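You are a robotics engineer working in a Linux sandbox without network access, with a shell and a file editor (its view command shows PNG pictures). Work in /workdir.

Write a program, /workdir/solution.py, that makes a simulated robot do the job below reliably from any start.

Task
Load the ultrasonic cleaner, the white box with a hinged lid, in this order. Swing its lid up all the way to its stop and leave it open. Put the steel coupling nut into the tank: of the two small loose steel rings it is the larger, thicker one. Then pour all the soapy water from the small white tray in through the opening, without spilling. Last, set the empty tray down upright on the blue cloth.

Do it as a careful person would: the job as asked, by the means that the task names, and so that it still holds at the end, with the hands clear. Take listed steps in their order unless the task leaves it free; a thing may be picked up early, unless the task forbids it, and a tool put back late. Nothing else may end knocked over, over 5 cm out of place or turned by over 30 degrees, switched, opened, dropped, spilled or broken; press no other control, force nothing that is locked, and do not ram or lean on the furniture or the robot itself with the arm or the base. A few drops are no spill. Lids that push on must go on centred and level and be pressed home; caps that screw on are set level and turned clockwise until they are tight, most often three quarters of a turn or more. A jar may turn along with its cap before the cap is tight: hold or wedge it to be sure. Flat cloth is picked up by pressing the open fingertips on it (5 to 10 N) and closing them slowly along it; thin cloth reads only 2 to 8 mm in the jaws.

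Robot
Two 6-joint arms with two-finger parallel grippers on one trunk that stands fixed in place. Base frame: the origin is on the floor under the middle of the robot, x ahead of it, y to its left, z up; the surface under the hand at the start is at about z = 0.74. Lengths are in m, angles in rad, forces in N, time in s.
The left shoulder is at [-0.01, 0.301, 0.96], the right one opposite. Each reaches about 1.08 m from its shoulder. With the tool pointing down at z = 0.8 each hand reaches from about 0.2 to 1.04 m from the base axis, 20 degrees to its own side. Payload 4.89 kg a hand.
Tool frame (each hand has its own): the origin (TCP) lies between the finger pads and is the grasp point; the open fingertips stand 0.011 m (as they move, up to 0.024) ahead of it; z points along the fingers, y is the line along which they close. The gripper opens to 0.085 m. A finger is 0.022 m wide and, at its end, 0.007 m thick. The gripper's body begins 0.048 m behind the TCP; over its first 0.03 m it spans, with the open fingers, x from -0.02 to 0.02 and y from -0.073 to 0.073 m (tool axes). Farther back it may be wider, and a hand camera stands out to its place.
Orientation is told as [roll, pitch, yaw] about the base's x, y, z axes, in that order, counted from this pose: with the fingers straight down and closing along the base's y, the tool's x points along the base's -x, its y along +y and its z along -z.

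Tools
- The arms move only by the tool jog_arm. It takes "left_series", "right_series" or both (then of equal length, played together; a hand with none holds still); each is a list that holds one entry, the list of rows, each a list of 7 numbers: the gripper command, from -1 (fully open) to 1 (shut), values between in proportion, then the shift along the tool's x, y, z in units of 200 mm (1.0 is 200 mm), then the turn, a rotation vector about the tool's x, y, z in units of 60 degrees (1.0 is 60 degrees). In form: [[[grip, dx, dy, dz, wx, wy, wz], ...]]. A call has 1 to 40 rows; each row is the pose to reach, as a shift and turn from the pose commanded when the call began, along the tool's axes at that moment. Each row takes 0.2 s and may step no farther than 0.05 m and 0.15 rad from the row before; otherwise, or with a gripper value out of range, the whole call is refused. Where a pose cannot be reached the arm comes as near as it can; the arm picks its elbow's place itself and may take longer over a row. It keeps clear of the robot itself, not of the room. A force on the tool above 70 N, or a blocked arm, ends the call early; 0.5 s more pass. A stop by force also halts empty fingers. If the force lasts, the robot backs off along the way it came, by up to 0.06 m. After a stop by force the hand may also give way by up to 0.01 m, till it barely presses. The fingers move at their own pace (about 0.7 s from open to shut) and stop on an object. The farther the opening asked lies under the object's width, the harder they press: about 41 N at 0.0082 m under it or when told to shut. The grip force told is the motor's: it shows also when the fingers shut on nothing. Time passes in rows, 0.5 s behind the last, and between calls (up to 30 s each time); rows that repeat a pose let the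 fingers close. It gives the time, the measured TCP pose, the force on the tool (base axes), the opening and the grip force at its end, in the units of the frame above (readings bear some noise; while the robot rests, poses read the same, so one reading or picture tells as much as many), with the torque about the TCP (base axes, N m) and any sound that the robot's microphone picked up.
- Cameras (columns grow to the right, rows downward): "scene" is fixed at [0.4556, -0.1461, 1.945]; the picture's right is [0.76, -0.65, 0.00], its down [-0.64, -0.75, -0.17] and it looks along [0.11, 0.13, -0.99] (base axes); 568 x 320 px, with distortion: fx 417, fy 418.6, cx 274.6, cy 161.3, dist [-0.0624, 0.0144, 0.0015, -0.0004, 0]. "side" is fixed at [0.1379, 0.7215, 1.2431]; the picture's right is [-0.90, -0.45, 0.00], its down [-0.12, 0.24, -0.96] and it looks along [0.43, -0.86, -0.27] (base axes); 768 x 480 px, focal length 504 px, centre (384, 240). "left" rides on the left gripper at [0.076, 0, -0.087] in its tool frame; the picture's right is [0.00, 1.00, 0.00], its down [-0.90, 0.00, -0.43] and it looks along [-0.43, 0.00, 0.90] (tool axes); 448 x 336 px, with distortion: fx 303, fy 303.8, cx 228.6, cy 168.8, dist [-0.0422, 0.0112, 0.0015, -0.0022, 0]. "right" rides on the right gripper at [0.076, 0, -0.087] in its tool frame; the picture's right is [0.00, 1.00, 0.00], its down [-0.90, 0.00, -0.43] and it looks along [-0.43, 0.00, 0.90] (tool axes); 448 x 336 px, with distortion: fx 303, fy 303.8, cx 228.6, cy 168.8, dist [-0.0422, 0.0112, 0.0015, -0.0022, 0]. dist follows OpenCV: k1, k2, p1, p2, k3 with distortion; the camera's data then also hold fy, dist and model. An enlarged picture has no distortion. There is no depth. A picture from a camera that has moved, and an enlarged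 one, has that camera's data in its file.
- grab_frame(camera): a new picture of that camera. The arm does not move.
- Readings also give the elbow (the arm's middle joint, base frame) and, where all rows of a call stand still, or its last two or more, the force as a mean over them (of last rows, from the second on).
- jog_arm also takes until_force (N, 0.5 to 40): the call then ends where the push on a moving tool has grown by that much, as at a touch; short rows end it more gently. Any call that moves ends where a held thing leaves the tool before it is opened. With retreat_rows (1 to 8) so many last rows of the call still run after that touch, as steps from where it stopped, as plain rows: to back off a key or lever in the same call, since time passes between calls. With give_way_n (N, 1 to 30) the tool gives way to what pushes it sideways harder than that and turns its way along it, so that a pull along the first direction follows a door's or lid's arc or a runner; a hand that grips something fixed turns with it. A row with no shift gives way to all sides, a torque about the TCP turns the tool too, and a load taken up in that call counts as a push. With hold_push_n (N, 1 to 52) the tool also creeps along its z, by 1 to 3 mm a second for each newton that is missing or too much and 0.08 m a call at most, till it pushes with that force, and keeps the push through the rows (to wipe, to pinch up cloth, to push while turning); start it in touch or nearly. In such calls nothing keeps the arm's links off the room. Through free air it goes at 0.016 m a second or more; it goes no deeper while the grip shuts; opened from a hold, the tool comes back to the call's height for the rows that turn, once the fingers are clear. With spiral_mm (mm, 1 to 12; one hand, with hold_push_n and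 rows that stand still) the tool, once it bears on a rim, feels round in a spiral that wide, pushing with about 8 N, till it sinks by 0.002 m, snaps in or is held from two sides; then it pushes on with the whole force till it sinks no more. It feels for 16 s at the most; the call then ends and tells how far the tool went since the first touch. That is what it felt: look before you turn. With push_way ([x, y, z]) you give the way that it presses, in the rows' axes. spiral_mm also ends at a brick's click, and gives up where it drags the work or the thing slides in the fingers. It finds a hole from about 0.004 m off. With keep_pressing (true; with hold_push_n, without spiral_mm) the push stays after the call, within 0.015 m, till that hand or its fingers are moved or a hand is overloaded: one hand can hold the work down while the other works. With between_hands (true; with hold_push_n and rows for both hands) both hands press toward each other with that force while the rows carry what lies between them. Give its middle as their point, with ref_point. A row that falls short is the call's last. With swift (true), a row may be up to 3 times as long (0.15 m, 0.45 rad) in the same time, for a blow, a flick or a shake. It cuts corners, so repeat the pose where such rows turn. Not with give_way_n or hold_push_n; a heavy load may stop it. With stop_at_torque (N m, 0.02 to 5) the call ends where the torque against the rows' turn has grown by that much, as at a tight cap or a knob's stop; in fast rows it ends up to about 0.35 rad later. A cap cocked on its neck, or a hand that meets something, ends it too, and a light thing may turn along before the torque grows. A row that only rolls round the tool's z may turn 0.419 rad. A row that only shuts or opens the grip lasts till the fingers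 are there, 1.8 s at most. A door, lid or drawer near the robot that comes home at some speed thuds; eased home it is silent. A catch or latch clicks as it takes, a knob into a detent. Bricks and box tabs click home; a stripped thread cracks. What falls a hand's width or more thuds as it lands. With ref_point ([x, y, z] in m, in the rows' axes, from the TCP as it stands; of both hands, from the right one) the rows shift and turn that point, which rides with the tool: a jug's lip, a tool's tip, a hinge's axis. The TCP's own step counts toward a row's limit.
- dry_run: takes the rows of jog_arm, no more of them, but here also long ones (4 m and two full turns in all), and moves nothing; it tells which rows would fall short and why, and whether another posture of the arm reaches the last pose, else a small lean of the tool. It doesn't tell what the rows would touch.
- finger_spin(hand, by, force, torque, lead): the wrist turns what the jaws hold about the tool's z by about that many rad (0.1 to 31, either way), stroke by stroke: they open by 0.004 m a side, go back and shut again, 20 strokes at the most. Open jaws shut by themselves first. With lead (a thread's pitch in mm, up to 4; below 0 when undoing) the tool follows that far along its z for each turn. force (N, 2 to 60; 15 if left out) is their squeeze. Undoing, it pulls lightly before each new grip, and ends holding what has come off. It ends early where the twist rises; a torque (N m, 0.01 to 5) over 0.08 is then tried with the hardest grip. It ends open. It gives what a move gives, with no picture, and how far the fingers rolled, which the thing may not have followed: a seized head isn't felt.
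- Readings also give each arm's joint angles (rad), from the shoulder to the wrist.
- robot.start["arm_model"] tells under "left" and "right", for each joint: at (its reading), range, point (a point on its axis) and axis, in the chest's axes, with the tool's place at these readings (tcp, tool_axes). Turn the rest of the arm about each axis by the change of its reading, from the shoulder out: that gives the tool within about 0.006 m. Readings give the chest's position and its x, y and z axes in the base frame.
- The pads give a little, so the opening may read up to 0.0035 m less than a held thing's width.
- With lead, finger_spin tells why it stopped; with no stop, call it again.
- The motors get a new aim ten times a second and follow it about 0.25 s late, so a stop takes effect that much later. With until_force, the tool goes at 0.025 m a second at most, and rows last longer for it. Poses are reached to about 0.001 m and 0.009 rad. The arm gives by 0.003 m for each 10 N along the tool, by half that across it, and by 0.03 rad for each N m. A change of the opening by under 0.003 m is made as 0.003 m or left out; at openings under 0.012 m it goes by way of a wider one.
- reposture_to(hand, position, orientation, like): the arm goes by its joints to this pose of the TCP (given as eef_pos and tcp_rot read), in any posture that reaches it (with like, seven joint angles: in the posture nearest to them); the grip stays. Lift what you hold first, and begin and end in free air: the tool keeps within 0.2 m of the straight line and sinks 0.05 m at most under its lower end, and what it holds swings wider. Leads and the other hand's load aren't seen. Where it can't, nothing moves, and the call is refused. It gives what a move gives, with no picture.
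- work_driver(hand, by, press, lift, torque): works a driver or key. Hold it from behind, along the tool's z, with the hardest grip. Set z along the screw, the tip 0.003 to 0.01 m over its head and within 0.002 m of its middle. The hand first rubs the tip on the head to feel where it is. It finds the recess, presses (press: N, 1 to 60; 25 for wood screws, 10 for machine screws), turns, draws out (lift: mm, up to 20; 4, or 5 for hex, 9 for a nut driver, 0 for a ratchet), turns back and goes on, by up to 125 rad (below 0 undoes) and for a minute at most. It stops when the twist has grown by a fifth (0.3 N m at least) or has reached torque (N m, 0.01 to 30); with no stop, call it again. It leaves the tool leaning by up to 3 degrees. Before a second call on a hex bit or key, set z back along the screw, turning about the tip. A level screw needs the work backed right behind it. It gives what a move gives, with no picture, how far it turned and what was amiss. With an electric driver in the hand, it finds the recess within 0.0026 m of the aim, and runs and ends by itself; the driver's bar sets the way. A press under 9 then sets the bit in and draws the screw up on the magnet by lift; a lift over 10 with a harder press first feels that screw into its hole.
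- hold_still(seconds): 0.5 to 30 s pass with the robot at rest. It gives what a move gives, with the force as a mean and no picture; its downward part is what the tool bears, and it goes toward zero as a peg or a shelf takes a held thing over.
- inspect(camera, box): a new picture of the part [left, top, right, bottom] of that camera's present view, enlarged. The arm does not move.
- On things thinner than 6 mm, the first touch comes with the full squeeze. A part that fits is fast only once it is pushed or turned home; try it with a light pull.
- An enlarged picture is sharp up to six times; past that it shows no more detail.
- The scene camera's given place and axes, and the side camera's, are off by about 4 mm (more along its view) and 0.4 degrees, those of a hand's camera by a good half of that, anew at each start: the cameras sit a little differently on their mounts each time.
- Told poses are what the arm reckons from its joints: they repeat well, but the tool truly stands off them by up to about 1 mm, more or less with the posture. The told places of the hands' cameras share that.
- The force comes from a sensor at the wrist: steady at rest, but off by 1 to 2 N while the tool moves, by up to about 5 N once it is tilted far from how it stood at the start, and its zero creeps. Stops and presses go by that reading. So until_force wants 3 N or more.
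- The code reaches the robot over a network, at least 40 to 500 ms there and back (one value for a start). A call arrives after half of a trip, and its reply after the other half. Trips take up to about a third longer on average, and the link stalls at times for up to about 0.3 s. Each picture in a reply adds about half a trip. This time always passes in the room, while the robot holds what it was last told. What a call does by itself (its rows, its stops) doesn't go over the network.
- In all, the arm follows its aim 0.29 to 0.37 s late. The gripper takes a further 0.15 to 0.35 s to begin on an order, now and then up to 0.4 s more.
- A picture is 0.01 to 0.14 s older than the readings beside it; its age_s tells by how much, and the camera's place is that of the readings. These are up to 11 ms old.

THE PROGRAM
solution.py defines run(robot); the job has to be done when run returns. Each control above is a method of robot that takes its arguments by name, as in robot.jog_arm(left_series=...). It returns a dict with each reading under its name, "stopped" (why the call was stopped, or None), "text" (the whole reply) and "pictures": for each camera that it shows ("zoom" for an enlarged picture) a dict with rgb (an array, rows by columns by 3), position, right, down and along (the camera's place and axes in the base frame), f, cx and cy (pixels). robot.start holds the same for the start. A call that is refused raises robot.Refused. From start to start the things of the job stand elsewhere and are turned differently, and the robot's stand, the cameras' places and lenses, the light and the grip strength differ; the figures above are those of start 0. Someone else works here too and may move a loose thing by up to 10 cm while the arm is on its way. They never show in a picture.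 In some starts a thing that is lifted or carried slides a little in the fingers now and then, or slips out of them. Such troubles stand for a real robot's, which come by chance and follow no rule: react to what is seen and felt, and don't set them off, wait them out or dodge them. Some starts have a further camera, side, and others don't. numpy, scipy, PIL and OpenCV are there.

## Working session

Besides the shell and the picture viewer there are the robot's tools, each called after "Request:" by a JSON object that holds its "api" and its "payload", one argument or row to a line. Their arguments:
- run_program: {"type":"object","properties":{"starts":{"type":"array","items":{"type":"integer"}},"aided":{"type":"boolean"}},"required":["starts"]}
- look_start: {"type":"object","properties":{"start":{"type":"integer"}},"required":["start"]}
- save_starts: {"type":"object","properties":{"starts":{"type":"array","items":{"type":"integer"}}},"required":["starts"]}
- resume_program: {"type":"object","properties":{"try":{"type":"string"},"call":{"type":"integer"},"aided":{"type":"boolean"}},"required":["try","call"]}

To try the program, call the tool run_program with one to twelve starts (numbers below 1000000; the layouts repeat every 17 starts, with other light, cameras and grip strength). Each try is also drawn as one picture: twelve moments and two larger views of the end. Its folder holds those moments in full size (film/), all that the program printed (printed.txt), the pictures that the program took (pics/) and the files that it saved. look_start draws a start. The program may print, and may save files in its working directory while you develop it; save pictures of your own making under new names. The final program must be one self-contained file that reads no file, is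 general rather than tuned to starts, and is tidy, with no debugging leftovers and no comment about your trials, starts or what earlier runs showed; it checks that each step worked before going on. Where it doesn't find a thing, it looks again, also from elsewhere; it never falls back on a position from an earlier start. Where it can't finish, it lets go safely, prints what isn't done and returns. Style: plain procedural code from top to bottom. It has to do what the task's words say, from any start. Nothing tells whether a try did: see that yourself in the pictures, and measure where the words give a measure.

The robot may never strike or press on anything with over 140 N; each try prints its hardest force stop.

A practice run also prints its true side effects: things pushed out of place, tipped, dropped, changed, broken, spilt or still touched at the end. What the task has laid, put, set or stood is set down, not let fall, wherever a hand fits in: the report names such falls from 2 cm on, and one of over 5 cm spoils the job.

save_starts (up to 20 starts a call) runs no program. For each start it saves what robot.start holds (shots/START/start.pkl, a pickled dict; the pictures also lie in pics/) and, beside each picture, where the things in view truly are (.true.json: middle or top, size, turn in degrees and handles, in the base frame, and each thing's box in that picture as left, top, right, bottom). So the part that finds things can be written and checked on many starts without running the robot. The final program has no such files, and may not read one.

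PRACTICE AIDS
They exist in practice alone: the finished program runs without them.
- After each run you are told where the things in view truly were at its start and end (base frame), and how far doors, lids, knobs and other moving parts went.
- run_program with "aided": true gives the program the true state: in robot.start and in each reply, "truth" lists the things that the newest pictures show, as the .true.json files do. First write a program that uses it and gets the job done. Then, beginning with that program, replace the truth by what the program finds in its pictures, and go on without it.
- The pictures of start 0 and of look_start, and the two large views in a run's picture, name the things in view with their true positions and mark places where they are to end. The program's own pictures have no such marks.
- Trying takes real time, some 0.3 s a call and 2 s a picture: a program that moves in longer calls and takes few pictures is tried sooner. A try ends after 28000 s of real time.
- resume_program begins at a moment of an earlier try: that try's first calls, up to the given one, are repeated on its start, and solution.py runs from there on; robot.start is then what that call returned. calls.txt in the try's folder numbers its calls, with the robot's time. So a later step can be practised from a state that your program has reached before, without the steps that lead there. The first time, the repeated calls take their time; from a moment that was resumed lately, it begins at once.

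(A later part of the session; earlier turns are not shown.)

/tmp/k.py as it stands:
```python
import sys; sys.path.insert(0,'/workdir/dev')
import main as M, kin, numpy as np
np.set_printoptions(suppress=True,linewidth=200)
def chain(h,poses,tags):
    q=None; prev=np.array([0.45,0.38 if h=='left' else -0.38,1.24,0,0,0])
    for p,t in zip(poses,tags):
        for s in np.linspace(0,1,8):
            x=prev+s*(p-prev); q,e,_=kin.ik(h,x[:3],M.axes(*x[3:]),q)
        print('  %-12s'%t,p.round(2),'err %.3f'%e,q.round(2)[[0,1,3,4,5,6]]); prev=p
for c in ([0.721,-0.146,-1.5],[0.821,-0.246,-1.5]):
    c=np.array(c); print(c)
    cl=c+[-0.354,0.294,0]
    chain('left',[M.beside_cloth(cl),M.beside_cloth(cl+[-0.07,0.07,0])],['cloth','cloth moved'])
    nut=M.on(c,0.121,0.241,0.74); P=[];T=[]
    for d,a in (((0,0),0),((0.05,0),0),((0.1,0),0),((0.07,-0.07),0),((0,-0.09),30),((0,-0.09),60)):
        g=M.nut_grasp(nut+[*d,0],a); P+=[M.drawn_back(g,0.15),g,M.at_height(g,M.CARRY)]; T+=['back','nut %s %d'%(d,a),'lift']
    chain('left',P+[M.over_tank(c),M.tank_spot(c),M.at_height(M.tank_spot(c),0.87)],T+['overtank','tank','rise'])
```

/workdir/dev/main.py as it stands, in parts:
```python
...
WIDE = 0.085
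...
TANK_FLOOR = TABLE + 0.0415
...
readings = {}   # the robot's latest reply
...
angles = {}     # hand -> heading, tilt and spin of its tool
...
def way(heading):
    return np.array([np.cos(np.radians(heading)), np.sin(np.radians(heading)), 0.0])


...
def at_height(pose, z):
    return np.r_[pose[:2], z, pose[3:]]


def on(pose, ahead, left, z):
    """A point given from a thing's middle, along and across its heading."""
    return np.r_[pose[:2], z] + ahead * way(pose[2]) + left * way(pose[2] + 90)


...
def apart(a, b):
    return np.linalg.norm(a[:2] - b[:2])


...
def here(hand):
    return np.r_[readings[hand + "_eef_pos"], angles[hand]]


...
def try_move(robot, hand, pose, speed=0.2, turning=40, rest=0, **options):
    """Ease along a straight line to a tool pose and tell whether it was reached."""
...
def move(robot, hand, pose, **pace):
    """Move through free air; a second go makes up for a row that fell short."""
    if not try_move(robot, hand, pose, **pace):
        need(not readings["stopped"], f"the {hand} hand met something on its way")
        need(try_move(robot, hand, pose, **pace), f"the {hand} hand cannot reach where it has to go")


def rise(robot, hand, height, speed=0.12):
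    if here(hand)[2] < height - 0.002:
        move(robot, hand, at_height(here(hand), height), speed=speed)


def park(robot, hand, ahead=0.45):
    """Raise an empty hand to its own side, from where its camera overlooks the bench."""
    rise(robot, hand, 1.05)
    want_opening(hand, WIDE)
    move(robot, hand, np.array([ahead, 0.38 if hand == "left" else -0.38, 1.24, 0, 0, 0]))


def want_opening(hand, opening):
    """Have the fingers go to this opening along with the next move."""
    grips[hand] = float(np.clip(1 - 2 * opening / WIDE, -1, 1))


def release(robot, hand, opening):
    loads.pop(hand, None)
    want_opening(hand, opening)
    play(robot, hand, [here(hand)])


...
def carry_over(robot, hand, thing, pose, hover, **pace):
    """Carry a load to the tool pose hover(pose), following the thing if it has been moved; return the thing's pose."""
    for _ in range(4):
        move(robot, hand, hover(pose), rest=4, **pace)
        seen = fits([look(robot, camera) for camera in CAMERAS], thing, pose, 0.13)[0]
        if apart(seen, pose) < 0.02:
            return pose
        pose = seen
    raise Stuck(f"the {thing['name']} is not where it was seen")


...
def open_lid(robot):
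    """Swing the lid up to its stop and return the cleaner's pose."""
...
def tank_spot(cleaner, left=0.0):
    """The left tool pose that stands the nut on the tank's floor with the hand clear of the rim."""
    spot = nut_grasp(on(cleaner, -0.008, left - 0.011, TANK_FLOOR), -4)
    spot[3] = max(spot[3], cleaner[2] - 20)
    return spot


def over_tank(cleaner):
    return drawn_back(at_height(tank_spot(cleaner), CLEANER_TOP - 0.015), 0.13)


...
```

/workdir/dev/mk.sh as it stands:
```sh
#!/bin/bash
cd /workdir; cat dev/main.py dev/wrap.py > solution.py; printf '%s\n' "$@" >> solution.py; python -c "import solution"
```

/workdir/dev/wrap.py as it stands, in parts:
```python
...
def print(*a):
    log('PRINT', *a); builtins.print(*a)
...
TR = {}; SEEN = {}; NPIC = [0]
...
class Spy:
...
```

Request:
{"api": "run_program", "payload": {
  "starts": [10,5,6,13],
  "aided": true
}}

```text
start 10: the program ran to its end; ended at 349 s after 163 calls; force stops 0; side effects: none; picture: runs/015_start10/film.png
truly, at the start (base frame, m): ultrasonic cleaner lid middle [0.812, -0.246, 0.867], turned to -0.0 degrees (shut 0.0, open 100.0); coupling nut middle [0.948, -0.008, 0.748], turned -90.0 degrees; ultrasonic cleaner middle [0.821, -0.244, 0.802], turned -92.0 degrees; soapy water tray middle [0.595, -0.287, 0.761], turned -1.0 degrees; wiping cloth middle [0.467, 0.048, 0.741], its own corners [[0.344, 0.174, 0.741], [0.34, -0.065, 0.741], [0.581, -0.072, 0.741], [0.586, 0.167, 0.741]], 100% lying open
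truly, at the end (base frame, m): ultrasonic cleaner lid middle [0.945, -0.249, 0.981], turned to 100.0 degrees (shut 0.0, open 100.0); coupling nut middle [0.81, -0.254, 0.789], turned -90.0 degrees; ultrasonic cleaner middle [0.821, -0.244, 0.802], turned -92.0 degrees; soapy water tray middle [0.467, 0.053, 0.762], turned 60.0 degrees; wiping cloth middle [0.467, 0.048, 0.741], its own corners [[0.344, 0.174, 0.741], [0.34, -0.065, 0.741], [0.581, -0.072, 0.741], [0.586, 0.167, 0.741]], 100% lying open
truly, parts that move: ultrasonic cleaner lid turns from 0 (shut) to 100 (open) degrees: -0 at the start, -0 to 100 on the way, 100 at the end; lower rod holder bolt turns from 0 (shut) to 360 (open) degrees: 0 at the start, 0 to 0 on the way, 0 at the end; lower rod holder slides from 0 (shut) to 170 (open) mm: 0 at the start, 0 to 0 on the way, 0 at the end; ultrasonic cleaner start key slides from 0 (shut) to 2 (open) mm: -0 at the start, -0 to -0 on the way, -0 at the end; upper rod holder bolt turns from 0 (shut) to 360 (open) degrees: 0 at the start, 0 to 0 on the way, 0 at the end; spare valve knob turns from 0 (shut) to 180 (open) degrees: -0 at the start, -0 to -0 on the way, -0 at the end; dewar bail turns from -152 (shut) to 152 (open) degrees: 150.3 at the start, 150.3 to 150.3 on the way, 150.3 at the end; front organiser lid turns from 0 (shut) to 100 (open) degrees: -0 at the start, -0 to -0 on the way, -0 at the end
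The nut slipped out of the fingers; looking for it.
The nut slipped out of the fingers; looking for it.
The nut slipped out of the fingers; looking for it.
The nut slipped out of the fingers; looking for it.
Done: the lid is up, the nut and the water are in the tank, and the tray stands on the cloth.

start 5: the program ran to its end; ended at 335 s after 162 calls; force stops 0; side effects: none; picture: runs/015_start5/film.png
truly, at the start (base frame, m): ultrasonic cleaner lid middle [0.712, -0.196, 0.867], turned to -0.0 degrees (shut 0.0, open 100.0); coupling nut middle [0.848, 0.042, 0.748], turned -90.0 degrees; ultrasonic cleaner middle [0.721, -0.194, 0.802], turned -92.0 degrees; soapy water tray middle [0.505, -0.175, 0.761], turned 79.0 degrees; wiping cloth middle [0.367, 0.098, 0.741], its own corners [[0.245, 0.224, 0.741], [0.24, -0.015, 0.741], [0.481, -0.022, 0.741], [0.486, 0.217, 0.741]], 100% lying open
truly, at the end (base frame, m): ultrasonic cleaner lid middle [0.845, -0.199, 0.981], turned to 100.0 degrees (shut 0.0, open 100.0); coupling nut middle [0.711, -0.205, 0.789], turned -86.0 degrees; ultrasonic cleaner middle [0.721, -0.194, 0.802], turned -92.0 degrees; soapy water tray middle [0.371, 0.097, 0.762], turned 60.0 degrees; wiping cloth middle [0.367, 0.098, 0.741], its own corners [[0.245, 0.224, 0.741], [0.24, -0.015, 0.741], [0.481, -0.022, 0.741], [0.486, 0.217, 0.741]], 100% lying open
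truly, parts that move: ultrasonic cleaner lid turns from 0 (shut) to 100 (open) degrees: -0 at the start, -0 to 100 on the way, 100 at the end; front organiser lid turns from 0 (shut) to 100 (open) degrees: -0 at the start, -0 to -0 on the way, -0 at the end; second organiser lid turns from 0 (shut) to 100 (open) degrees: -0 at the start, -0 to -0 on the way, -0 at the end; lower rod holder bolt turns from 0 (shut) to 360 (open) degrees: 0 at the start, 0 to 0 on the way, 0 at the end; lower rod holder slides from 0 (shut) to 170 (open) mm: 0 at the start, 0 to 0 on the way, 0 at the end; ultrasonic cleaner start key slides from 0 (shut) to 2 (open) mm: -0 at the start, -0 to -0 on the way, -0 at the end; upper rod holder bolt turns from 0 (shut) to 360 (open) degrees: 0 at the start, 0 to 0 on the way, 0 at the end; spare valve knob turns from 0 (shut) to 180 (open) degrees: -0 at the start, -0 to -0 on the way, -0 at the end
The nut slipped out of the fingers; looking for it.
The nut slipped out of the fingers; looking for it.
The nut slipped out of the fingers; looking for it.
The nut slipped out of the fingers; looking for it.
Done: the lid is up, the nut and the water are in the tank, and the tray stands on the cloth.

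start 6: the program ran to its end; ended at 320 s after 144 calls; force stops 0; side effects: none; picture: runs/015_start6/film.png
truly, at the start (base frame, m): ultrasonic cleaner lid middle [0.812, -0.146, 0.867], turned to -0.0 degrees (shut 0.0, open 100.0); coupling nut middle [0.948, 0.093, 0.748], turned -90.0 degrees; ultrasonic cleaner middle [0.821, -0.144, 0.802], turned -91.0 degrees; soapy water tray middle [0.598, -0.108, 0.761], turned 139.0 degrees; wiping cloth middle [0.467, 0.148, 0.741], its own corners [[0.344, 0.274, 0.741], [0.34, 0.035, 0.741], [0.581, 0.028, 0.741], [0.586, 0.267, 0.741]], 100% lying open
truly, at the end (base frame, m): ultrasonic cleaner lid middle [0.945, -0.149, 0.981], turned to 100.0 degrees (shut 0.0, open 100.0); coupling nut middle [0.811, -0.154, 0.789], turned -103.0 degrees; ultrasonic cleaner middle [0.821, -0.144, 0.802], turned -91.0 degrees; soapy water tray middle [0.464, 0.153, 0.762], turned 170.0 degrees; wiping cloth middle [0.467, 0.148, 0.741], its own corners [[0.345, 0.274, 0.741], [0.34, 0.035, 0.741], [0.581, 0.028, 0.741], [0.586, 0.266, 0.741]], 100% lying open
truly, parts that move: ultrasonic cleaner lid turns from 0 (shut) to 100 (open) degrees: -0 at the start, -0 to 100 on the way, 100 at the end; lower rod holder bolt turns from 0 (shut) to 360 (open) degrees: 0 at the start, 0 to 0 on the way, 0 at the end; lower rod holder slides from 0 (shut) to 170 (open) mm: 0 at the start, 0 to 0 on the way, 0 at the end; ultrasonic cleaner start key slides from 0 (shut) to 2 (open) mm: -0 at the start, -0 to -0 on the way, -0 at the end; spare valve knob turns from 0 (shut) to 180 (open) degrees: -0 at the start, -0 to -0 on the way, -0 at the end; dewar bail turns from -152 (shut) to 152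 (open) degrees: 150.3 at the start, 150.3 to 150.3 on the way, 150.3 at the end; front organiser lid turns from 0 (shut) to 100 (open) degrees: -0 at the start, -0 to -0 on the way, -0 at the end; second organiser lid turns from 0 (shut) to 100 (open) degrees: -0 at the start, -0 to -0 on the way, -0 at the end
The nut slipped out of the fingers; looking for it.
The nut slipped out of the fingers; looking for it.
The nut slipped out of the fingers; looking for it.
Done: the lid is up, the nut and the water are in the tank, and the tray stands on the cloth.

start 13: the program ran to its end; ended at 241 s after 99 calls; force stops 0; side effects: coupling nut was dropped, not set down; coupling nut was let fall 15 cm into its place; picture: runs/015_start13/film.png
truly, at the start (base frame, m): ultrasonic cleaner lid middle [0.762, -0.246, 0.867], turned to -0.0 degrees (shut 0.0, open 100.0); coupling nut middle [0.898, -0.008, 0.748], turned -90.0 degrees; ultrasonic cleaner middle [0.771, -0.244, 0.802], turned -92.0 degrees; soapy water tray middle [0.537, -0.238, 0.761], turned 144.0 degrees; wiping cloth middle [0.417, 0.048, 0.741], its own corners [[0.294, 0.174, 0.741], [0.29, -0.065, 0.741], [0.531, -0.072, 0.741], [0.536, 0.167, 0.741]], 100% lying open
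truly, at the end (base frame, m): ultrasonic cleaner lid middle [0.895, -0.249, 0.981], turned to 100.0 degrees (shut 0.0, open 100.0); coupling nut middle [0.718, -0.224, 0.789], turned -103.0 degrees; ultrasonic cleaner middle [0.771, -0.244, 0.802], turned -92.0 degrees; soapy water tray middle [0.404, 0.048, 0.762], turned 170.0 degrees; wiping cloth middle [0.417, 0.048, 0.741], its own corners [[0.294, 0.174, 0.741], [0.29, -0.065, 0.741], [0.531, -0.072, 0.741], [0.536, 0.167, 0.741]], 100% lying open
truly, parts that move: ultrasonic cleaner lid turns from 0 (shut) to 100 (open) degrees: -0 at the start, -0 to 100 on the way, 100 at the end; front organiser lid turns from 0 (shut) to 100 (open) degrees: -0 at the start, -0 to -0 on the way, -0 at the end; lower rod holder bolt turns from 0 (shut) to 360 (open) degrees: 0 at the start, 0 to 0 on the way, 0 at the end; lower rod holder slides from 0 (shut) to 170 (open) mm: 0 at the start, 0 to 0 on the way, 0 at the end; upper rod holder bolt turns from 0 (shut) to 360 (open) degrees: 0 at the start, 0 to 0 on the way, 0 at the end; spare valve knob turns from 0 (shut) to 180 (open) degrees: -0 at the start, -0 to -0 on the way, -0 at the end; dewar bail turns from -152 (shut) to 152 (open) degrees: 150.3 at the start, 150.3 to 150.3 on the way, 150.3 at the end; second organiser lid turns from 0 (shut) to 100 (open) degrees: -0 at the start, -0 to -0 on the way, -0 at the end
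The nut slipped out of the fingers; looking for it.
The nut slipped out of the fingers; looking for it.
Done: the lid is up, the nut and the water are in the tank, and the tray stands on the cloth.
```

```bash
cd /workdir && for s in 10 5 6 13; do echo == $s; grep -E "^DROP|MOVED coup|LOWER|False|FITS (open|cloth n3)" runs/015_start$s/log.txt | cut -c1-190; done
```

```text
== 10
DROP 1 [0.9428, -0.0069, 0.8641]
DROP 2 [0.8461, -0.1179, 0.9487]
MOVED coupling nut [ 0.948 -0.008  0.748] [ 0.919 -0.042  0.748] -66.0 180
DROP 1 [0.9144, -0.0417, 0.8648]
DROP 2 [0.9143, -0.0415, 0.8913]
FITS open cleaner n3 from [ 0.819 -0.245] best [ 0.822 -0.244 -1.683] [0.42 0.47 0.22] second [ 0.873 -0.249] [0.27 0.35 0.19] off [ 1.  -0.2]
LOWER 0.007
MOVED coupling nut [ 0.752 -0.23   0.944] [ 0.81  -0.254  0.789] -90.0 180
FITS cloth n3 from [ 0.62 -0.05] best [ 0.47   0.046 88.442] [0.78 0.62 0.39] second [0.469 0.045] [0.78 0.58 0.38] off [ 2.8 -2.5]
FITS open cleaner n3 from [ 0.82  -0.244] best [ 0.824 -0.245 -1.224] [0.63 0.22 0.23] second [ 0.797 -0.269] [0.37 0.18 0.23] off [ 3.  -1.5]
FITS cloth n3 from [0.466 0.051] best [ 0.468  0.048 86.791] [0.52 0.88 0.22] second [0.47  0.047] [0.53 0.86 0.2 ] off [0.6 0.5]
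LOWER 0.006
HOLDS_WATER False
== 5
DROP 2 [0.8457, 0.0424, 0.8911]
DROP 2 [0.845, 0.0437, 0.8912]
DROP 3 [0.8453, 0.0415, 0.913]
MOVED coupling nut [0.848 0.041 0.748] [0.865 0.031 0.748] -67.0 179
DROP 0 [0.8628, 0.032, 0.8369]
FITS open cleaner n3 from [ 0.718 -0.197] best [ 0.718 -0.193 -1.337] [0.52 0.47 0.32] second [ 0.696 -0.168] [0.32 0.27 0.17] off [-3.3  0.5]
LOWER 0.0007
MOVED coupling nut [ 0.656 -0.187  0.946] [ 0.711 -0.205  0.789] -86.0 180
FITS cloth n3 from [ 0.62 -0.05] best [ 0.364  0.106 88.029] [1.   0.36 0.13] second [0.363 0.106] [1.   0.34 0.11] off [-3.3  7.9]
FITS open cleaner n3 from [ 0.721 -0.196] best [ 0.719 -0.186 -0.244] [0.56 0.29 0.19] second [ 0.696 -0.212] [0.46 0.27 0.18] off [-2.4  7.6]
FITS cloth n3 from [0.37  0.095] best [ 0.364  0.1   -0.733] [0.71 0.73 0.25] second [0.364 0.1  ] [0.71 0.72 0.25] off [-2.6  1.7]
LOWER 0.0015
HOLDS_WATER False
== 6
DROP 2 [0.9466, 0.096, 0.8911]
DROP 0 [0.9465, 0.0994, 0.8366]
MOVED coupling nut [0.948 0.095 0.748] [0.948 0.099 0.748] -86.0 180
DROP 1 [0.9465, 0.1024, 0.8654]
FITS open cleaner n3 from [ 0.821 -0.145] best [ 0.822 -0.141 -2.029] [0.61 0.42 0.2 ] second [ 0.799 -0.117] [0.36 0.32 0.09] off [1.4 3.2]
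LOWER 0.0007
MOVED coupling nut [ 0.759 -0.135  0.948] [ 0.811 -0.154  0.789] -103.0 180
FITS cloth n3 from [ 0.62 -0.05] best [ 0.467  0.149 -1.673] [0.94 0.75 0.1 ] second [0.466 0.149] [0.94 0.75 0.1 ] off [-0.3  1.2]
FITS open cleaner n3 from [ 0.822 -0.144] best [ 0.822 -0.14  -2.229] [0.26 0.3  0.24] second [ 0.794 -0.155] [0.11 0.27 0.22] off [1.  4.1]
FITS cloth n3 from [0.467 0.153] best [ 0.465  0.15  88.762] [0.68 0.93 0.18] second [0.466 0.15 ] [0.68 0.93 0.18] off [-1.5  2.3]
LOWER 0.002
HOLDS_WATER False
== 13
DROP 2 [0.8941, -0.0032, 0.8919]
MOVED coupling nut [ 0.898 -0.008  0.748] [ 0.899 -0.004  0.748] -76.0 180
DROP 9 [0.7086, -0.2327, 0.9686]
MOVED coupling nut [ 0.899 -0.004  0.748] [ 0.718 -0.224  0.789] -103.0 180
FITS cloth n3 from [ 0.62 -0.05] best [ 0.42   0.046 88.167] [0.95 0.46 0.35] second [0.425 0.046] [1.   0.4  0.35] off [ 3.2 -2. ]
FITS open cleaner n3 from [ 0.773 -0.244] best [ 0.772 -0.247 -0.805] [0.41 0.21 0.24] second [ 0.751 -0.223] [0.33 0.13 0.2 ] off [ 0.8 -3.2]
FITS cloth n3 from [0.409 0.047] best [ 0.409  0.047 87.112] [0.31 0.94 0.11] second [0.409 0.046] [0.31 0.94 0.11] off [-8.  -1.3]
LOWER 0.0011
HOLDS_WATER False
```

```bash
cd /workdir && dev/mk.sh "WATCH = True"
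```

```text
(no output)
```

Request:
{"api": "run_program", "payload": {
  "starts": [102,111,117,10,105],
  "aided": true
}}

```text
start 102: the program ran to its end; ended at 207 s after 102 calls; force stops 0; side effects: none; picture: runs/016_start102/film.png
truly, at the start (base frame, m): ultrasonic cleaner lid middle [0.762, -0.196, 0.867], turned to -0.0 degrees (shut 0.0, open 100.0); coupling nut middle [0.898, 0.042, 0.748], turned -90.0 degrees; ultrasonic cleaner middle [0.771, -0.194, 0.802], turned -92.0 degrees; soapy water tray middle [0.554, -0.184, 0.761], turned 5.0 degrees; wiping cloth middle [0.417, 0.098, 0.741], its own corners [[0.295, 0.224, 0.741], [0.29, -0.015, 0.741], [0.531, -0.022, 0.741], [0.536, 0.217, 0.741]], 100% lying open
truly, at the end (base frame, m): ultrasonic cleaner lid middle [0.895, -0.199, 0.981], turned to 100.0 degrees (shut 0.0, open 100.0); coupling nut middle [0.759, -0.208, 0.789], turned -107.0 degrees; ultrasonic cleaner middle [0.771, -0.194, 0.802], turned -92.0 degrees; soapy water tray middle [0.422, 0.11, 0.762], turned 61.0 degrees; wiping cloth middle [0.417, 0.098, 0.741], its own corners [[0.295, 0.224, 0.741], [0.29, -0.015, 0.741], [0.531, -0.022, 0.741], [0.536, 0.217, 0.741]], 100% lying open
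truly, parts that move: ultrasonic cleaner lid turns from 0 (shut) to 100 (open) degrees: -0 at the start, -0 to 100 on the way, 100 at the end; front organiser lid turns from 0 (shut) to 100 (open) degrees: -0 at the start, -0 to -0 on the way, -0 at the end; lower rod holder bolt turns from 0 (shut) to 360 (open) degrees: 0 at the start, 0 to 0 on the way, 0 at the end; lower rod holder slides from 0 (shut) to 170 (open) mm: 0 at the start, 0 to 0 on the way, 0 at the end; ultrasonic cleaner start key slides from 0 (shut) to 2 (open) mm: -0 at the start, -0 to -0 on the way, -0 at the end; spare valve knob turns from 0 (shut) to 180 (open) degrees: -0 at the start, -0 to -0 on the way, -0 at the end; dewar bail turns from -152 (shut) to 152 (open) degrees: 150.3 at the start, 150.3 to 150.3 on the way, 150.3 at the end; second organiser lid turns from 0 (shut) to 100 (open) degrees: -0 at the start, -0 to -0 on the way, -0 at the end
Done: the lid is up, the nut and the water are in the tank, and the tray stands on the cloth.

start 111: the program ran to its end; ended at 217 s after 103 calls; force stops 0; side effects: none; picture: runs/016_start111/film.png
truly, at the start (base frame, m): ultrasonic cleaner lid middle [0.762, -0.196, 0.867], turned to -0.0 degrees (shut 0.0, open 100.0); coupling nut middle [0.898, 0.042, 0.748], turned -90.0 degrees; ultrasonic cleaner middle [0.771, -0.194, 0.802], turned -92.0 degrees; soapy water tray middle [0.549, -0.213, 0.761], turned 150.0 degrees; wiping cloth middle [0.417, 0.098, 0.741], its own corners [[0.295, 0.224, 0.741], [0.29, -0.015, 0.741], [0.531, -0.022, 0.741], [0.536, 0.217, 0.741]], 100% lying open
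truly, at the end (base frame, m): ultrasonic cleaner lid middle [0.895, -0.199, 0.981], turned to 100.0 degrees (shut 0.0, open 100.0); coupling nut middle [0.759, -0.206, 0.789], turned -100.0 degrees; ultrasonic cleaner middle [0.771, -0.194, 0.802], turned -92.0 degrees; soapy water tray middle [0.427, 0.098, 0.762], turned 170.0 degrees; wiping cloth middle [0.417, 0.098, 0.741], its own corners [[0.295, 0.223, 0.741], [0.29, -0.015, 0.741], [0.532, -0.021, 0.741], [0.537, 0.217, 0.741]], 100% lying open
truly, parts that move: ultrasonic cleaner lid turns from 0 (shut) to 100 (open) degrees: -0 at the start, -0 to 100 on the way, 100 at the end; front organiser lid turns from 0 (shut) to 100 (open) degrees: -0 at the start, -0 to -0 on the way, -0 at the end; lower rod holder bolt turns from 0 (shut) to 360 (open) degrees: 0 at the start, 0 to 0 on the way, 0 at the end; lower rod holder slides from 0 (shut) to 170 (open) mm: 0 at the start, 0 to 0 on the way, 0 at the end; ultrasonic cleaner start key slides from 0 (shut) to 2 (open) mm: -0 at the start, -0 to -0 on the way, -0 at the end; upper rod holder bolt turns from 0 (shut) to 360 (open) degrees: 0 at the start, 0 to 0 on the way, 0 at the end; dewar bail turns from -152 (shut) to 152 (open) degrees: 150.3 at the start, 150.3 to 150.3 on the way, 150.3 at the end; second organiser lid turns from 0 (shut) to 100 (open) degrees: -0 at the start, -0 to -0 on the way, -0 at the end
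Done: the lid is up, the nut and the water are in the tank, and the tray stands on the cloth.

start 117: the program ran to its end; ended at 209 s after 100 calls; force stops 0; side effects: none; picture: runs/016_start117/film.png
truly, at the start (base frame, m): ultrasonic cleaner lid middle [0.762, -0.196, 0.867], turned to -0.0 degrees (shut 0.0, open 100.0); coupling nut middle [0.898, 0.042, 0.748], turned -90.0 degrees; ultrasonic cleaner middle [0.771, -0.194, 0.802], turned -92.0 degrees; soapy water tray middle [0.546, -0.177, 0.761], turned -105.0 degrees; wiping cloth middle [0.417, 0.098, 0.741], its own corners [[0.295, 0.224, 0.741], [0.29, -0.015, 0.741], [0.531, -0.022, 0.741], [0.536, 0.217, 0.741]], 100% lying open
truly, at the end (base frame, m): ultrasonic cleaner lid middle [0.895, -0.199, 0.981], turned to 100.0 degrees (shut 0.0, open 100.0); coupling nut middle [0.761, -0.205, 0.789], turned -106.0 degrees; ultrasonic cleaner middle [0.771, -0.194, 0.802], turned -92.0 degrees; soapy water tray middle [0.424, 0.114, 0.762], turned -120.0 degrees; wiping cloth middle [0.417, 0.098, 0.741], its own corners [[0.295, 0.224, 0.741], [0.29, -0.015, 0.741], [0.531, -0.022, 0.741], [0.536, 0.217, 0.741]], 100% lying open
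truly, parts that move: ultrasonic cleaner lid turns from 0 (shut) to 100 (open) degrees: -0 at the start, -0 to 100 on the way, 100 at the end; front organiser lid turns from 0 (shut) to 100 (open) degrees: -0 at the start, -0 to -0 on the way, -0 at the end; lower rod holder bolt turns from 0 (shut) to 360 (open) degrees: 0 at the start, 0 to 0 on the way, 0 at the end; lower rod holder slides from 0 (shut) to 170 (open) mm: 0 at the start, 0 to 0 on the way, 0 at the end; ultrasonic cleaner start key slides from 0 (shut) to 2 (open) mm: -0 at the start, -0 to -0 on the way, -0 at the end; upper rod holder bolt turns from 0 (shut) to 360 (open) degrees: 0 at the start, 0 to 0 on the way, 0 at the end; spare valve knob turns from 0 (shut) to 180 (open) degrees: -0 at the start, -0 to -0 on the way, -0 at the end; dewar bail turns from -152 (shut) to 152 (open) degrees: 150.3 at the start, 150.3 to 150.3 on the way, 150.3 at the end
Done: the lid is up, the nut and the water are in the tank, and the tray stands on the cloth.

start 10: the program ran to its end; ended at 221 s after 100 calls; force stops 0; side effects: none; picture: runs/016_start10/film.png
truly, at the start (base frame, m): ultrasonic cleaner lid middle [0.812, -0.246, 0.867], turned to -0.0 degrees (shut 0.0, open 100.0); coupling nut middle [0.948, -0.008, 0.748], turned -90.0 degrees; ultrasonic cleaner middle [0.821, -0.244, 0.802], turned -92.0 degrees; soapy water tray middle [0.595, -0.287, 0.761], turned -1.0 degrees; wiping cloth middle [0.467, 0.048, 0.741], its own corners [[0.344, 0.174, 0.741], [0.34, -0.065, 0.741], [0.581, -0.072, 0.741], [0.586, 0.167, 0.741]], 100% lying open
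truly, at the end (base frame, m): ultrasonic cleaner lid middle [0.945, -0.249, 0.981], turned to 100.0 degrees (shut 0.0, open 100.0); coupling nut middle [0.81, -0.254, 0.789], turned -101.0 degrees; ultrasonic cleaner middle [0.821, -0.244, 0.802], turned -92.0 degrees; soapy water tray middle [0.466, 0.052, 0.762], turned 60.0 degrees; wiping cloth middle [0.467, 0.048, 0.741], its own corners [[0.344, 0.174, 0.741], [0.34, -0.065, 0.741], [0.581, -0.072, 0.741], [0.586, 0.167, 0.741]], 100% lying open
truly, parts that move: ultrasonic cleaner lid turns from 0 (shut) to 100 (open) degrees: -0 at the start, -0 to 100 on the way, 100 at the end; lower rod holder bolt turns from 0 (shut) to 360 (open) degrees: 0 at the start, 0 to 0 on the way, 0 at the end; lower rod holder slides from 0 (shut) to 170 (open) mm: 0 at the start, 0 to 0 on the way, 0 at the end; ultrasonic cleaner start key slides from 0 (shut) to 2 (open) mm: -0 at the start, -0 to -0 on the way, -0 at the end; upper rod holder bolt turns from 0 (shut) to 360 (open) degrees: 0 at the start, 0 to 0 on the way, 0 at the end; spare valve knob turns from 0 (shut) to 180 (open) degrees: -0 at the start, -0 to -0 on the way, -0 at the end; dewar bail turns from -152 (shut) to 152 (open) degrees: 150.3 at the start, 150.3 to 150.3 on the way, 150.3 at the end; front organiser lid turns from 0 (shut) to 100 (open) degrees: -0 at the start, -0 to -0 on the way, -0 at the end
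Done: the lid is up, the nut and the water are in the tank, and the tray stands on the cloth.

start 105: the program ran to its end; ended at 231 s after 99 calls; force stops 0; side effects: none; picture: runs/016_start105/film.png
truly, at the start (base frame, m): ultrasonic cleaner lid middle [0.812, -0.196, 0.867], turned to -0.0 degrees (shut 0.0, open 100.0); coupling nut middle [0.948, 0.043, 0.748], turned -90.0 degrees; ultrasonic cleaner middle [0.821, -0.194, 0.802], turned -91.0 degrees; soapy water tray middle [0.591, -0.139, 0.761], turned -100.0 degrees; wiping cloth middle [0.467, 0.098, 0.741], its own corners [[0.344, 0.224, 0.741], [0.34, -0.015, 0.741], [0.581, -0.022, 0.741], [0.586, 0.217, 0.741]], 100% lying open
truly, at the end (base frame, m): ultrasonic cleaner lid middle [0.945, -0.199, 0.981], turned to 100.0 degrees (shut 0.0, open 100.0); coupling nut middle [0.814, -0.206, 0.789], turned -101.0 degrees; ultrasonic cleaner middle [0.821, -0.194, 0.802], turned -91.0 degrees; soapy water tray middle [0.459, 0.095, 0.762], turned -120.0 degrees; wiping cloth middle [0.467, 0.098, 0.741], its own corners [[0.344, 0.223, 0.741], [0.341, -0.016, 0.741], [0.581, -0.022, 0.741], [0.586, 0.217, 0.741]], 100% lying open
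truly, parts that move: ultrasonic cleaner lid turns from 0 (shut) to 100 (open) degrees: -0 at the start, -0 to 100 on the way, 100 at the end; lower rod holder bolt turns from 0 (shut) to 360 (open) degrees: 0 at the start, 0 to 0 on the way, 0 at the end; lower rod holder slides from 0 (shut) to 170 (open) mm: 0 at the start, 0 to 0 on the way, 0 at the end; ultrasonic cleaner start key slides from 0 (shut) to 2 (open) mm: -0 at the start, -0 to -0 on the way, -0 at the end; spare valve knob turns from 0 (shut) to 180 (open) degrees: -0 at the start, -0 to -0 on the way, -0 at the end; dewar bail turns from -152 (shut) to 152 (open) degrees: 150.3 at the start, 150.3 to 150.3 on the way, 150.3 at the end; front organiser lid turns from 0 (shut) to 100 (open) degrees: -0 at the start, -0 to -0 on the way, -0 at the end; second organiser lid turns from 0 (shut) to 100 (open) degrees: -0 at the start, -0 to -0 on the way, -0 at the end
Done: the lid is up, the nut and the water are in the tank, and the tray stands on the cloth.
```

```bash
cd /workdir && for s in 102 111 117 10 105; do echo == $s; grep -E "INHAND" runs/016_start$s/log.txt | sed -E 's/INHAND (coupling|soapy water) //; s/\] \S+ /]/; s/ +/ /g' | uniq | tr '\n' ';' | sed 's/tray//g'; echo; grep -E "LOWER|FITS open" runs/016_start$s/log.txt | cut -c1-190 | sed 's/FITS open cleaner n3 from//'; done
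```

```text
== 102
nut [-6.9 0.8 19.7]180; [ 0.1 -41.7 16.8]0; [ 1.8 -42. 19.5]1; [ 1.5 -42.7 19.9]0; [ 1.5 -42.8 19.7]35; [ 0.1 -42.1 22.1]70; [ -3.7 -42.6 23.4]102; [ -3.9 -42.8 24.5]3; [ -4.1 -42. 24.3]3; [ -4.2 -42.2 24.2]3; [ -3.8 -41.9 23.5]3;
 [ 0.767 -0.198] best [ 0.779 -0.184 -1.204] [ 0.71 -0.1   0.14] second [ 0.748 -0.181] [0.   0.13 0.33] off [ 8.1 10.3]
LOWER 0.0005
 [ 0.769 -0.198] best [ 0.777 -0.183 -1.512] [0.75 0.1  0.18] second [ 0.747 -0.208] [0.42 0.2  0.18] off [ 6.4 11.5]
LOWER 0.0078
== 111
nut [-6.1 1.1 19.5]180; [-1.9 42.6 18.4]0; [-1.7 42.9 18.3]0; [-2.1 42.5 17.4]0; [-2.3 42.9 18.5]35; [-3.6 42.3 20.6]71; [-3.8 42.8 20.9]106; [-4. 42.1 20.8]1; [-3.2 43. 20.4]1; [-3.8 42.5 20.5]1; [-3.5 42.7 20.6]0;
 [ 0.765 -0.194] best [ 0.772 -0.196 -0.818] [0.35 0.43 0.21] second [ 0.801 -0.199] [0.2  0.27 0.26] off [ 0.8 -1.6]
LOWER 0.0001
 [ 0.768 -0.195] best [ 0.774 -0.19  -2.036] [0.28 0.32 0.23] second [ 0.749 -0.211] [0.18 0.24 0.24] off [2.9 4. ]
LOWER 0.0018
== 117
nut [-4.8 0.2 20.5]179; [ 3.1 -42.7 14.8]0; [ 2.8 -42.9 14.4]1; [ 2.3 -42.4 14.7]0; [ 2.4 -42.7 14.6]35; [ -0.4 -42.1 19.9]71; [ -6.4 -42.3 23.3]103; [ -5.9 -42.4 24.1]2; [ -6.4 -42.4 23.3]2; [ -6.3 -43.2 24. ]2; [ -7.3 -42.6 23.8]2; [ -6.6 -41.8 24.4]1;
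 [ 0.769 -0.194] best [ 0.77  -0.197 -1.683] [0.67 0.52 0.46] second [ 0.808 -0.199] [0.37 0.36 0.27] off [-1.4 -3.4]
LOWER 0.0004
 [ 0.769 -0.194] best [ 0.768 -0.197 -0.423] [0.57 0.22 0.26] second [ 0.743 -0.223] [0.46 0.15 0.24] off [-2.7 -3.3]
LOWER 0.0035
== 10
nut [-6.1 0.7 19.9]177; [ 2.9 -42. 14.3]0; [ 3. -42.4 14.1]0; [ 2.6 -42.9 14.4]0; [ 2.7 -43. 14.4]35; [ 3.2 -42.8 14.6]70; [ 3. -42.9 14.1]105; [ 2.6 -42.8 14.3]0; [ 2.7 -42.8 14.2]0; [ 5.7 -42.6 18.8]1; [ 6.2 -42.4 18.4]1; [ 5.5 -42.7 18.6]1;
 [ 0.819 -0.245] best [ 0.82  -0.244 -2.162] [0.4  0.48 0.26] second [ 0.864 -0.245] [0.31 0.31 0.12] off [-0.5  0.1]
LOWER 0.0073
 [ 0.82  -0.244] best [ 0.824 -0.245 -1.404] [0.66 0.18 0.22] second [ 0.797 -0.27 ] [0.38 0.16 0.22] off [ 3.5 -1.4]
LOWER 0.0063
== 105
nut [-5.1 0.5 21.4]177; [ 6.7 -42.9 12.3]1; [ 6.8 -42.7 12.6]1; [ 7.5 -42.7 12.8]0; [ 6.6 -42.7 12.9]35; [ 6.6 -42.1 13.1]70; [ 6.5 -43. 12.6]105; [ 7.3 -42.5 12.4]0; [ 7.4 -42.5 12.4]0; [ 10.1 -42.7 16.7]2; [ 9.8 -42.8 17.3]3; [ 8.9 -42.3 15.5]0;
 [ 0.821 -0.197] best [ 0.817 -0.196 -1.63 ] [0.61 0.45 0.34] second [ 0.832 -0.196] [0.39 0.37 0.13] off [-4.1 -1.7]
LOWER 0.0007
 [ 0.821 -0.194] best [ 0.819 -0.192 -1.   ] [0.62 0.2  0.25] second [ 0.796 -0.218] [0.36 0.11 0.24] off [-2.2  1.9]
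LOWER 0.0056
```

```bash
cd /workdir && for d in 015_start10 016_start10; do grep -E "place_nut|LOWER|SHOWS open" runs/$d/log.txt | grep -v PIC | tail -7 | cut -c1-330; done; ls runs/016_start10/film; sed -n '/jog/p' runs/016_start10/calls.txt | sed -n 28,36p | cut -c1-100
```

```text
  left t 222.6 carry_over<place_nut 14 [0.7484, -0.2286, 0.9644] F [0.0, 0.5, -0.2] o 0.0329 43.0 q [ 0.65  0.98  0.76  2.23  1.7  -2.91] 
SHOWS open cleaner True band 0.005 view 0.53/0.30 good 0.96 pose [ 0.821 -0.244 -1.436] off [0.4 0. ]
  left t 227.1 place_nut<load_nut 10 [0.8066, -0.2531, 0.8553] F [-0.1, 0.2, -0.3] o 0.0329 42.7 q [ 0.63  1.3   0.4   2.2   1.69 -2.92] 
  left t 232.2 lower<place_nut 27 [0.8065, -0.252, 0.8168] F [0.5, -0.2, 1.0] o 0.0329 42.8 q [ 0.63  1.34  0.43  2.25  1.69 -2.93] STOP stopped in row 22 (left hand): the force on the tool changed
LOWER 0.007
  left t 233.8 release<place_nut 1 [0.807, -0.252, 0.8173] F [0.8, 0.5, 1.0] o 0.0396 0.2 q [ 0.63  1.34  0.43  2.26  1.69 -2.92] 
LOWER 0.006
  left t 91.7 carry_over<place_nut 16 [0.7493, -0.2308, 0.9644] F [0.3, 0.8, -0.4] o 0.0331 42.8 q [ 0.65  0.99  0.75  2.22  1.7  -2.9 ] 
SHOWS open cleaner True band 0.005 view 0.53/0.30 good 0.98 pose [ 0.821 -0.244 -1.278] off [-0.   0.3]
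  left t 96.2 place_nut<load_nut 10 [0.8059, -0.2523, 0.8546] F [-0.2, 0.3, -0.2] o 0.0331 43.4 q [ 0.63  1.3   0.4   2.19  1.69 -2.92] 
  left t 101.3 lower<place_nut 26 [0.8063, -0.2523, 0.8171] F [0.1, -0.1, 0.3] o 0.0331 43.0 q [ 0.63  1.34  0.42  2.25  1.69 -2.92] STOP stopped in row 22 (left hand): the force on the tool changed
LOWER 0.0073
  left t 103.0 release<place_nut 1 [0.806, -0.2522, 0.8176] F [0.1, 0.9, 1.1] o 0.04 0.1 q [ 0.63  1.34  0.43  2.26  1.69 -2.91] 
LOWER 0.0063
00_0s.png
01_16s.png
02_41s.png
03_60s.png
04_70s.png
05_92s.png
06_108s.png
07_130s.png
08_145s.png
09_163s.png
10_191s.png
11_221s.png
43 103.0 s jog_arm
44 105.2 s jog_arm
45 107.9 s jog_arm
46 109.7 s jog_arm
49 112.4 s jog_arm
50 117.8 s jog_arm
51 123.3 s jog_arm
55 129.5 s jog_arm
60 134.5 s jog_arm
```

```bash
cd /workdir && python - <<'EOF'
s = open('dev/main.py').read()
s = s.replace("on(cleaner, -0.008, left - 0.011, TANK_FLOOR)", "on(cleaner, 0.010, left - 0.012, TANK_FLOOR)")
s = s.replace("if apart(seen, pose) < 0.02:\n            return pose", "if apart(seen, pose) < 0.027:\n            return pose")
open('dev/main.py', 'w').write(s)
EOF
python /tmp/k.py | grep -E "tank|rise"
cat > /tmp/probe.py <<'EOF'
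def run(robot):
    robot = Spy(robot)
    readings.update(robot.start)
    for hand in ("left", "right"):
        angles[hand] = np.zeros(3); want_opening(hand, WIDE)
    cleaner = open_lid(robot)
    c = np.r_[np.array(TR['ultrasonic cleaner']['centre'][:2]) + [0, -0.002], cleaner[2]]
    park(robot, 'right'); move(robot, 'left', over_tank(c))
    for o in (0.033, 0.040):
        release(robot, 'left', o)
        spot = tank_spot(c); spot[2] += 0.002
        move(robot, 'left', at_height(spot, 0.855), speed=0.1); try_move(robot, 'left', spot, speed=0.03, until_force=4)
        out = [(o, round(here('left')[2] - spot[2], 4))]
        for d in (90, -90, 180):
            goal = spot.copy(); goal[:3] += 0.03 * way(c[2] + d)
            try_move(robot, 'left', goal, speed=0.008, until_force=3)
            out.append((d, round(float((here('left') - spot)[:3] @ way(c[2] + d)), 4), bool(readings['stopped'])))
            try_move(robot, 'left', spot, speed=0.03)
        print(spot.round(3), out)
        rise(robot, 'left', 0.87, speed=0.05)
EOF
dev/mk.sh "$(cat /tmp/probe.py)"
```

```text
  overtank     [  0.68  -0.14   0.97 -21.5   25.   180.  ] err 0.000 [ 0.6   0.68  1.27  2.37  1.67 -2.94]
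  tank         [  0.73  -0.16   0.81 -21.5   25.   180.  ] err 0.000 [ 0.58  0.98  1.16  2.56  1.66 -2.95]
  rise         [  0.73  -0.16   0.87 -21.5   25.   180.  ] err 0.000 [ 0.58  0.9   1.14  2.46  1.66 -2.95]
  overtank     [  0.76  -0.23   0.96 -21.5   31.62 180.  ] err 0.000 [ 0.64  1.    0.76  2.3   1.71 -2.91]
  tank         [  0.82  -0.26   0.81 -21.5   31.62 180.  ] err 0.000 [ 0.62  1.41  0.33  2.28  1.7  -2.93]
  rise         [  0.82  -0.26   0.87 -21.5   31.62 180.  ] err 0.000 [ 0.62  1.35  0.29  2.18  1.7  -2.93]
```

Request:
{"api": "run_program", "payload": {
  "starts": [10,16],
  "aided": true
}}

```text
start 10: the program ran to its end; ended at 120 s after 46 calls; force stops 0; side effects: none; picture: runs/017_start10/film.png
truly, at the start (base frame, m): ultrasonic cleaner lid middle [0.812, -0.246, 0.867], turned to -0.0 degrees (shut 0.0, open 100.0); coupling nut middle [0.948, -0.008, 0.748], turned -90.0 degrees; ultrasonic cleaner middle [0.821, -0.244, 0.802], turned -92.0 degrees; soapy water tray middle [0.595, -0.287, 0.761], turned -1.0 degrees; wiping cloth middle [0.467, 0.048, 0.741], its own corners [[0.344, 0.174, 0.741], [0.34, -0.065, 0.741], [0.581, -0.072, 0.741], [0.586, 0.167, 0.741]], 100% lying open
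truly, at the end (base frame, m): ultrasonic cleaner lid middle [0.945, -0.25, 0.981], turned to 100.0 degrees (shut 0.0, open 100.0); coupling nut middle [0.948, -0.008, 0.748], turned -90.0 degrees; ultrasonic cleaner middle [0.821, -0.246, 0.802], turned -91.0 degrees; soapy water tray middle [0.595, -0.287, 0.761], turned -1.0 degrees; wiping cloth middle [0.467, 0.048, 0.741], its own corners [[0.344, 0.174, 0.741], [0.34, -0.065, 0.741], [0.581, -0.072, 0.741], [0.586, 0.167, 0.741]], 100% lying open; ultrasonic cleaner start key middle [0.803, -0.144, 0.815], slid to -0.0 (shut 0.0, open 0.002); spare lead plug middle [0.834, -0.108, 0.748], turned -90.0 degrees; small quartz wool tuft middle [0.986, -0.126, 0.753]; tied mains lead middle [0.957, -0.094, 0.748]; twist tie middle [0.971, -0.096, 0.751], turned -90.0 degrees; measuring jug middle [0.69, -0.5, 0.812], turned -70.0 degrees; method sheet middle [0.834, 0.004, 0.74], its own corners [[0.707, 0.097, 0.74], [0.705, -0.085, 0.74], [0.961, -0.089, 0.74], [0.964, 0.093, 0.74]], 100% lying open; steel ferrule middle [0.905, -0.003, 0.744], turned -90.0 degrees; lower rod holder bolt middle [1.037, -0.251, 1.075], turned to 0.0 degrees (shut 0.0, open 360.0); lower rod holder middle [1.037, -0.288, 1.078], slid to 0.0 (shut 0.0, open 0.17); quartz wool lock middle [1.111, -0.25, 0.746]
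truly, parts that move: ultrasonic cleaner lid turns from 0 (shut) to 100 (open) degrees: -0 at the start, -0 to 100 on the way, 100 at the end; lower rod holder bolt turns from 0 (shut) to 360 (open) degrees: 0 at the start, 0 to 0 on the way, 0 at the end; lower rod holder slides from 0 (shut) to 170 (open) mm: 0 at the start, 0 to 0 on the way, 0 at the end; ultrasonic cleaner start key slides from 0 (shut) to 2 (open) mm: -0 at the start, -0 to -0 on the way, -0 at the end; upper rod holder bolt turns from 0 (shut) to 360 (open) degrees: 0 at the start, 0 to 0 on the way, 0 at the end; spare valve knob turns from 0 (shut) to 180 (open) degrees: -0 at the start, -0 to -0 on the way, -0 at the end; dewar bail turns from -152 (shut) to 152 (open) degrees: 150.3 at the start, 150.3 to 150.3 on the way, 150.3 at the end; front organiser lid turns from 0 (shut) to 100 (open) degrees: -0 at the start, -0 to -0 on the way, -0 at the end
[  0.824  -0.255   0.812 -22.747  31.6   180.   ] [(0.033, np.float64(0.0007)), (90, 0.0047, True), (-90, 0.0142, True), (180, 0.0067, True)]
[  0.824  -0.255   0.812 -22.747  31.6   180.   ] [(0.04, np.float64(0.0001)), (90, 0.0038, True), (-90, 0.0147, True), (180, 0.0063, True)]

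start 16: the program ran to its end; ended at 128 s after 48 calls; force stops 0; side effects: none; picture: runs/017_start16/film.png
truly, at the start (base frame, m): ultrasonic cleaner lid middle [0.712, -0.146, 0.867], turned to -0.0 degrees (shut 0.0, open 100.0); coupling nut middle [0.848, 0.092, 0.748], turned -90.0 degrees; ultrasonic cleaner middle [0.721, -0.144, 0.802], turned -92.0 degrees; soapy water tray middle [0.486, -0.202, 0.761], turned 84.0 degrees; wiping cloth middle [0.367, 0.148, 0.741], its own corners [[0.245, 0.274, 0.741], [0.24, 0.035, 0.741], [0.481, 0.028, 0.741], [0.486, 0.267, 0.741]], 100% lying open
truly, at the end (base frame, m): ultrasonic cleaner lid middle [0.845, -0.15, 0.981], turned to 100.0 degrees (shut 0.0, open 100.0); coupling nut middle [0.848, 0.092, 0.748], turned -90.0 degrees; ultrasonic cleaner middle [0.721, -0.145, 0.802], turned -91.0 degrees; soapy water tray middle [0.486, -0.202, 0.761], turned 84.0 degrees; wiping cloth middle [0.367, 0.148, 0.741], its own corners [[0.245, 0.274, 0.741], [0.24, 0.035, 0.741], [0.481, 0.028, 0.741], [0.486, 0.267, 0.741]], 100% lying open; ultrasonic cleaner start key middle [0.703, -0.044, 0.815], slid to -0.0 (shut 0.0, open 0.002); spare lead plug middle [0.734, -0.008, 0.748], turned -90.0 degrees; small quartz wool tuft middle [0.886, -0.026, 0.753]; tied mains lead middle [0.857, 0.006, 0.748]; twist tie middle [0.871, 0.004, 0.751], turned -90.0 degrees; measuring jug middle [0.59, -0.4, 0.812], turned -70.0 degrees; method sheet middle [0.734, 0.104, 0.74], its own corners [[0.607, 0.197, 0.74], [0.605, 0.015, 0.74], [0.862, 0.011, 0.74], [0.864, 0.193, 0.74]], 100% lying open; lower rod holder bolt middle [0.937, -0.151, 1.075], turned to 0.0 degrees (shut 0.0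, open 360.0); steel ferrule middle [0.805, 0.097, 0.744], turned -90.0 degrees; lower rod holder middle [0.937, -0.188, 1.078], slid to 0.0 (shut 0.0, open 0.17); quartz wool lock middle [1.011, -0.15, 0.746]
truly, parts that move: ultrasonic cleaner lid turns from 0 (shut) to 100 (open) degrees: -0 at the start, -0 to 100 on the way, 100 at the end; front organiser lid turns from 0 (shut) to 100 (open) degrees: -0 at the start, -0 to -0 on the way, -0 at the end; lower rod holder bolt turns from 0 (shut) to 360 (open) degrees: 0 at the start, 0 to 0 on the way, 0 at the end; lower rod holder slides from 0 (shut) to 170 (open) mm: 0 at the start, 0 to 0 on the way, 0 at the end; ultrasonic cleaner start key slides from 0 (shut) to 2 (open) mm: -0 at the start, -0 to -0 on the way, -0 at the end; spare valve knob turns from 0 (shut) to 180 (open) degrees: -0 at the start, -0 to -0 on the way, -0 at the end; dewar bail turns from -152 (shut) to 152 (open) degrees: 150.3 at the start, 150.3 to 150.3 on the way, 150.3 at the end
[  0.727  -0.156   0.812 -21.431  25.    180.   ] [(0.033, np.float64(-0.0002)), (90, 0.0101, True), (-90, 0.0112, True), (180, 0.0302, False)]
[  0.727  -0.156   0.812 -21.431  25.    180.   ] [(0.04, np.float64(-0.0003)), (90, 0.009, True), (-90, 0.0103, True), (180, 0.0225, True)]
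```

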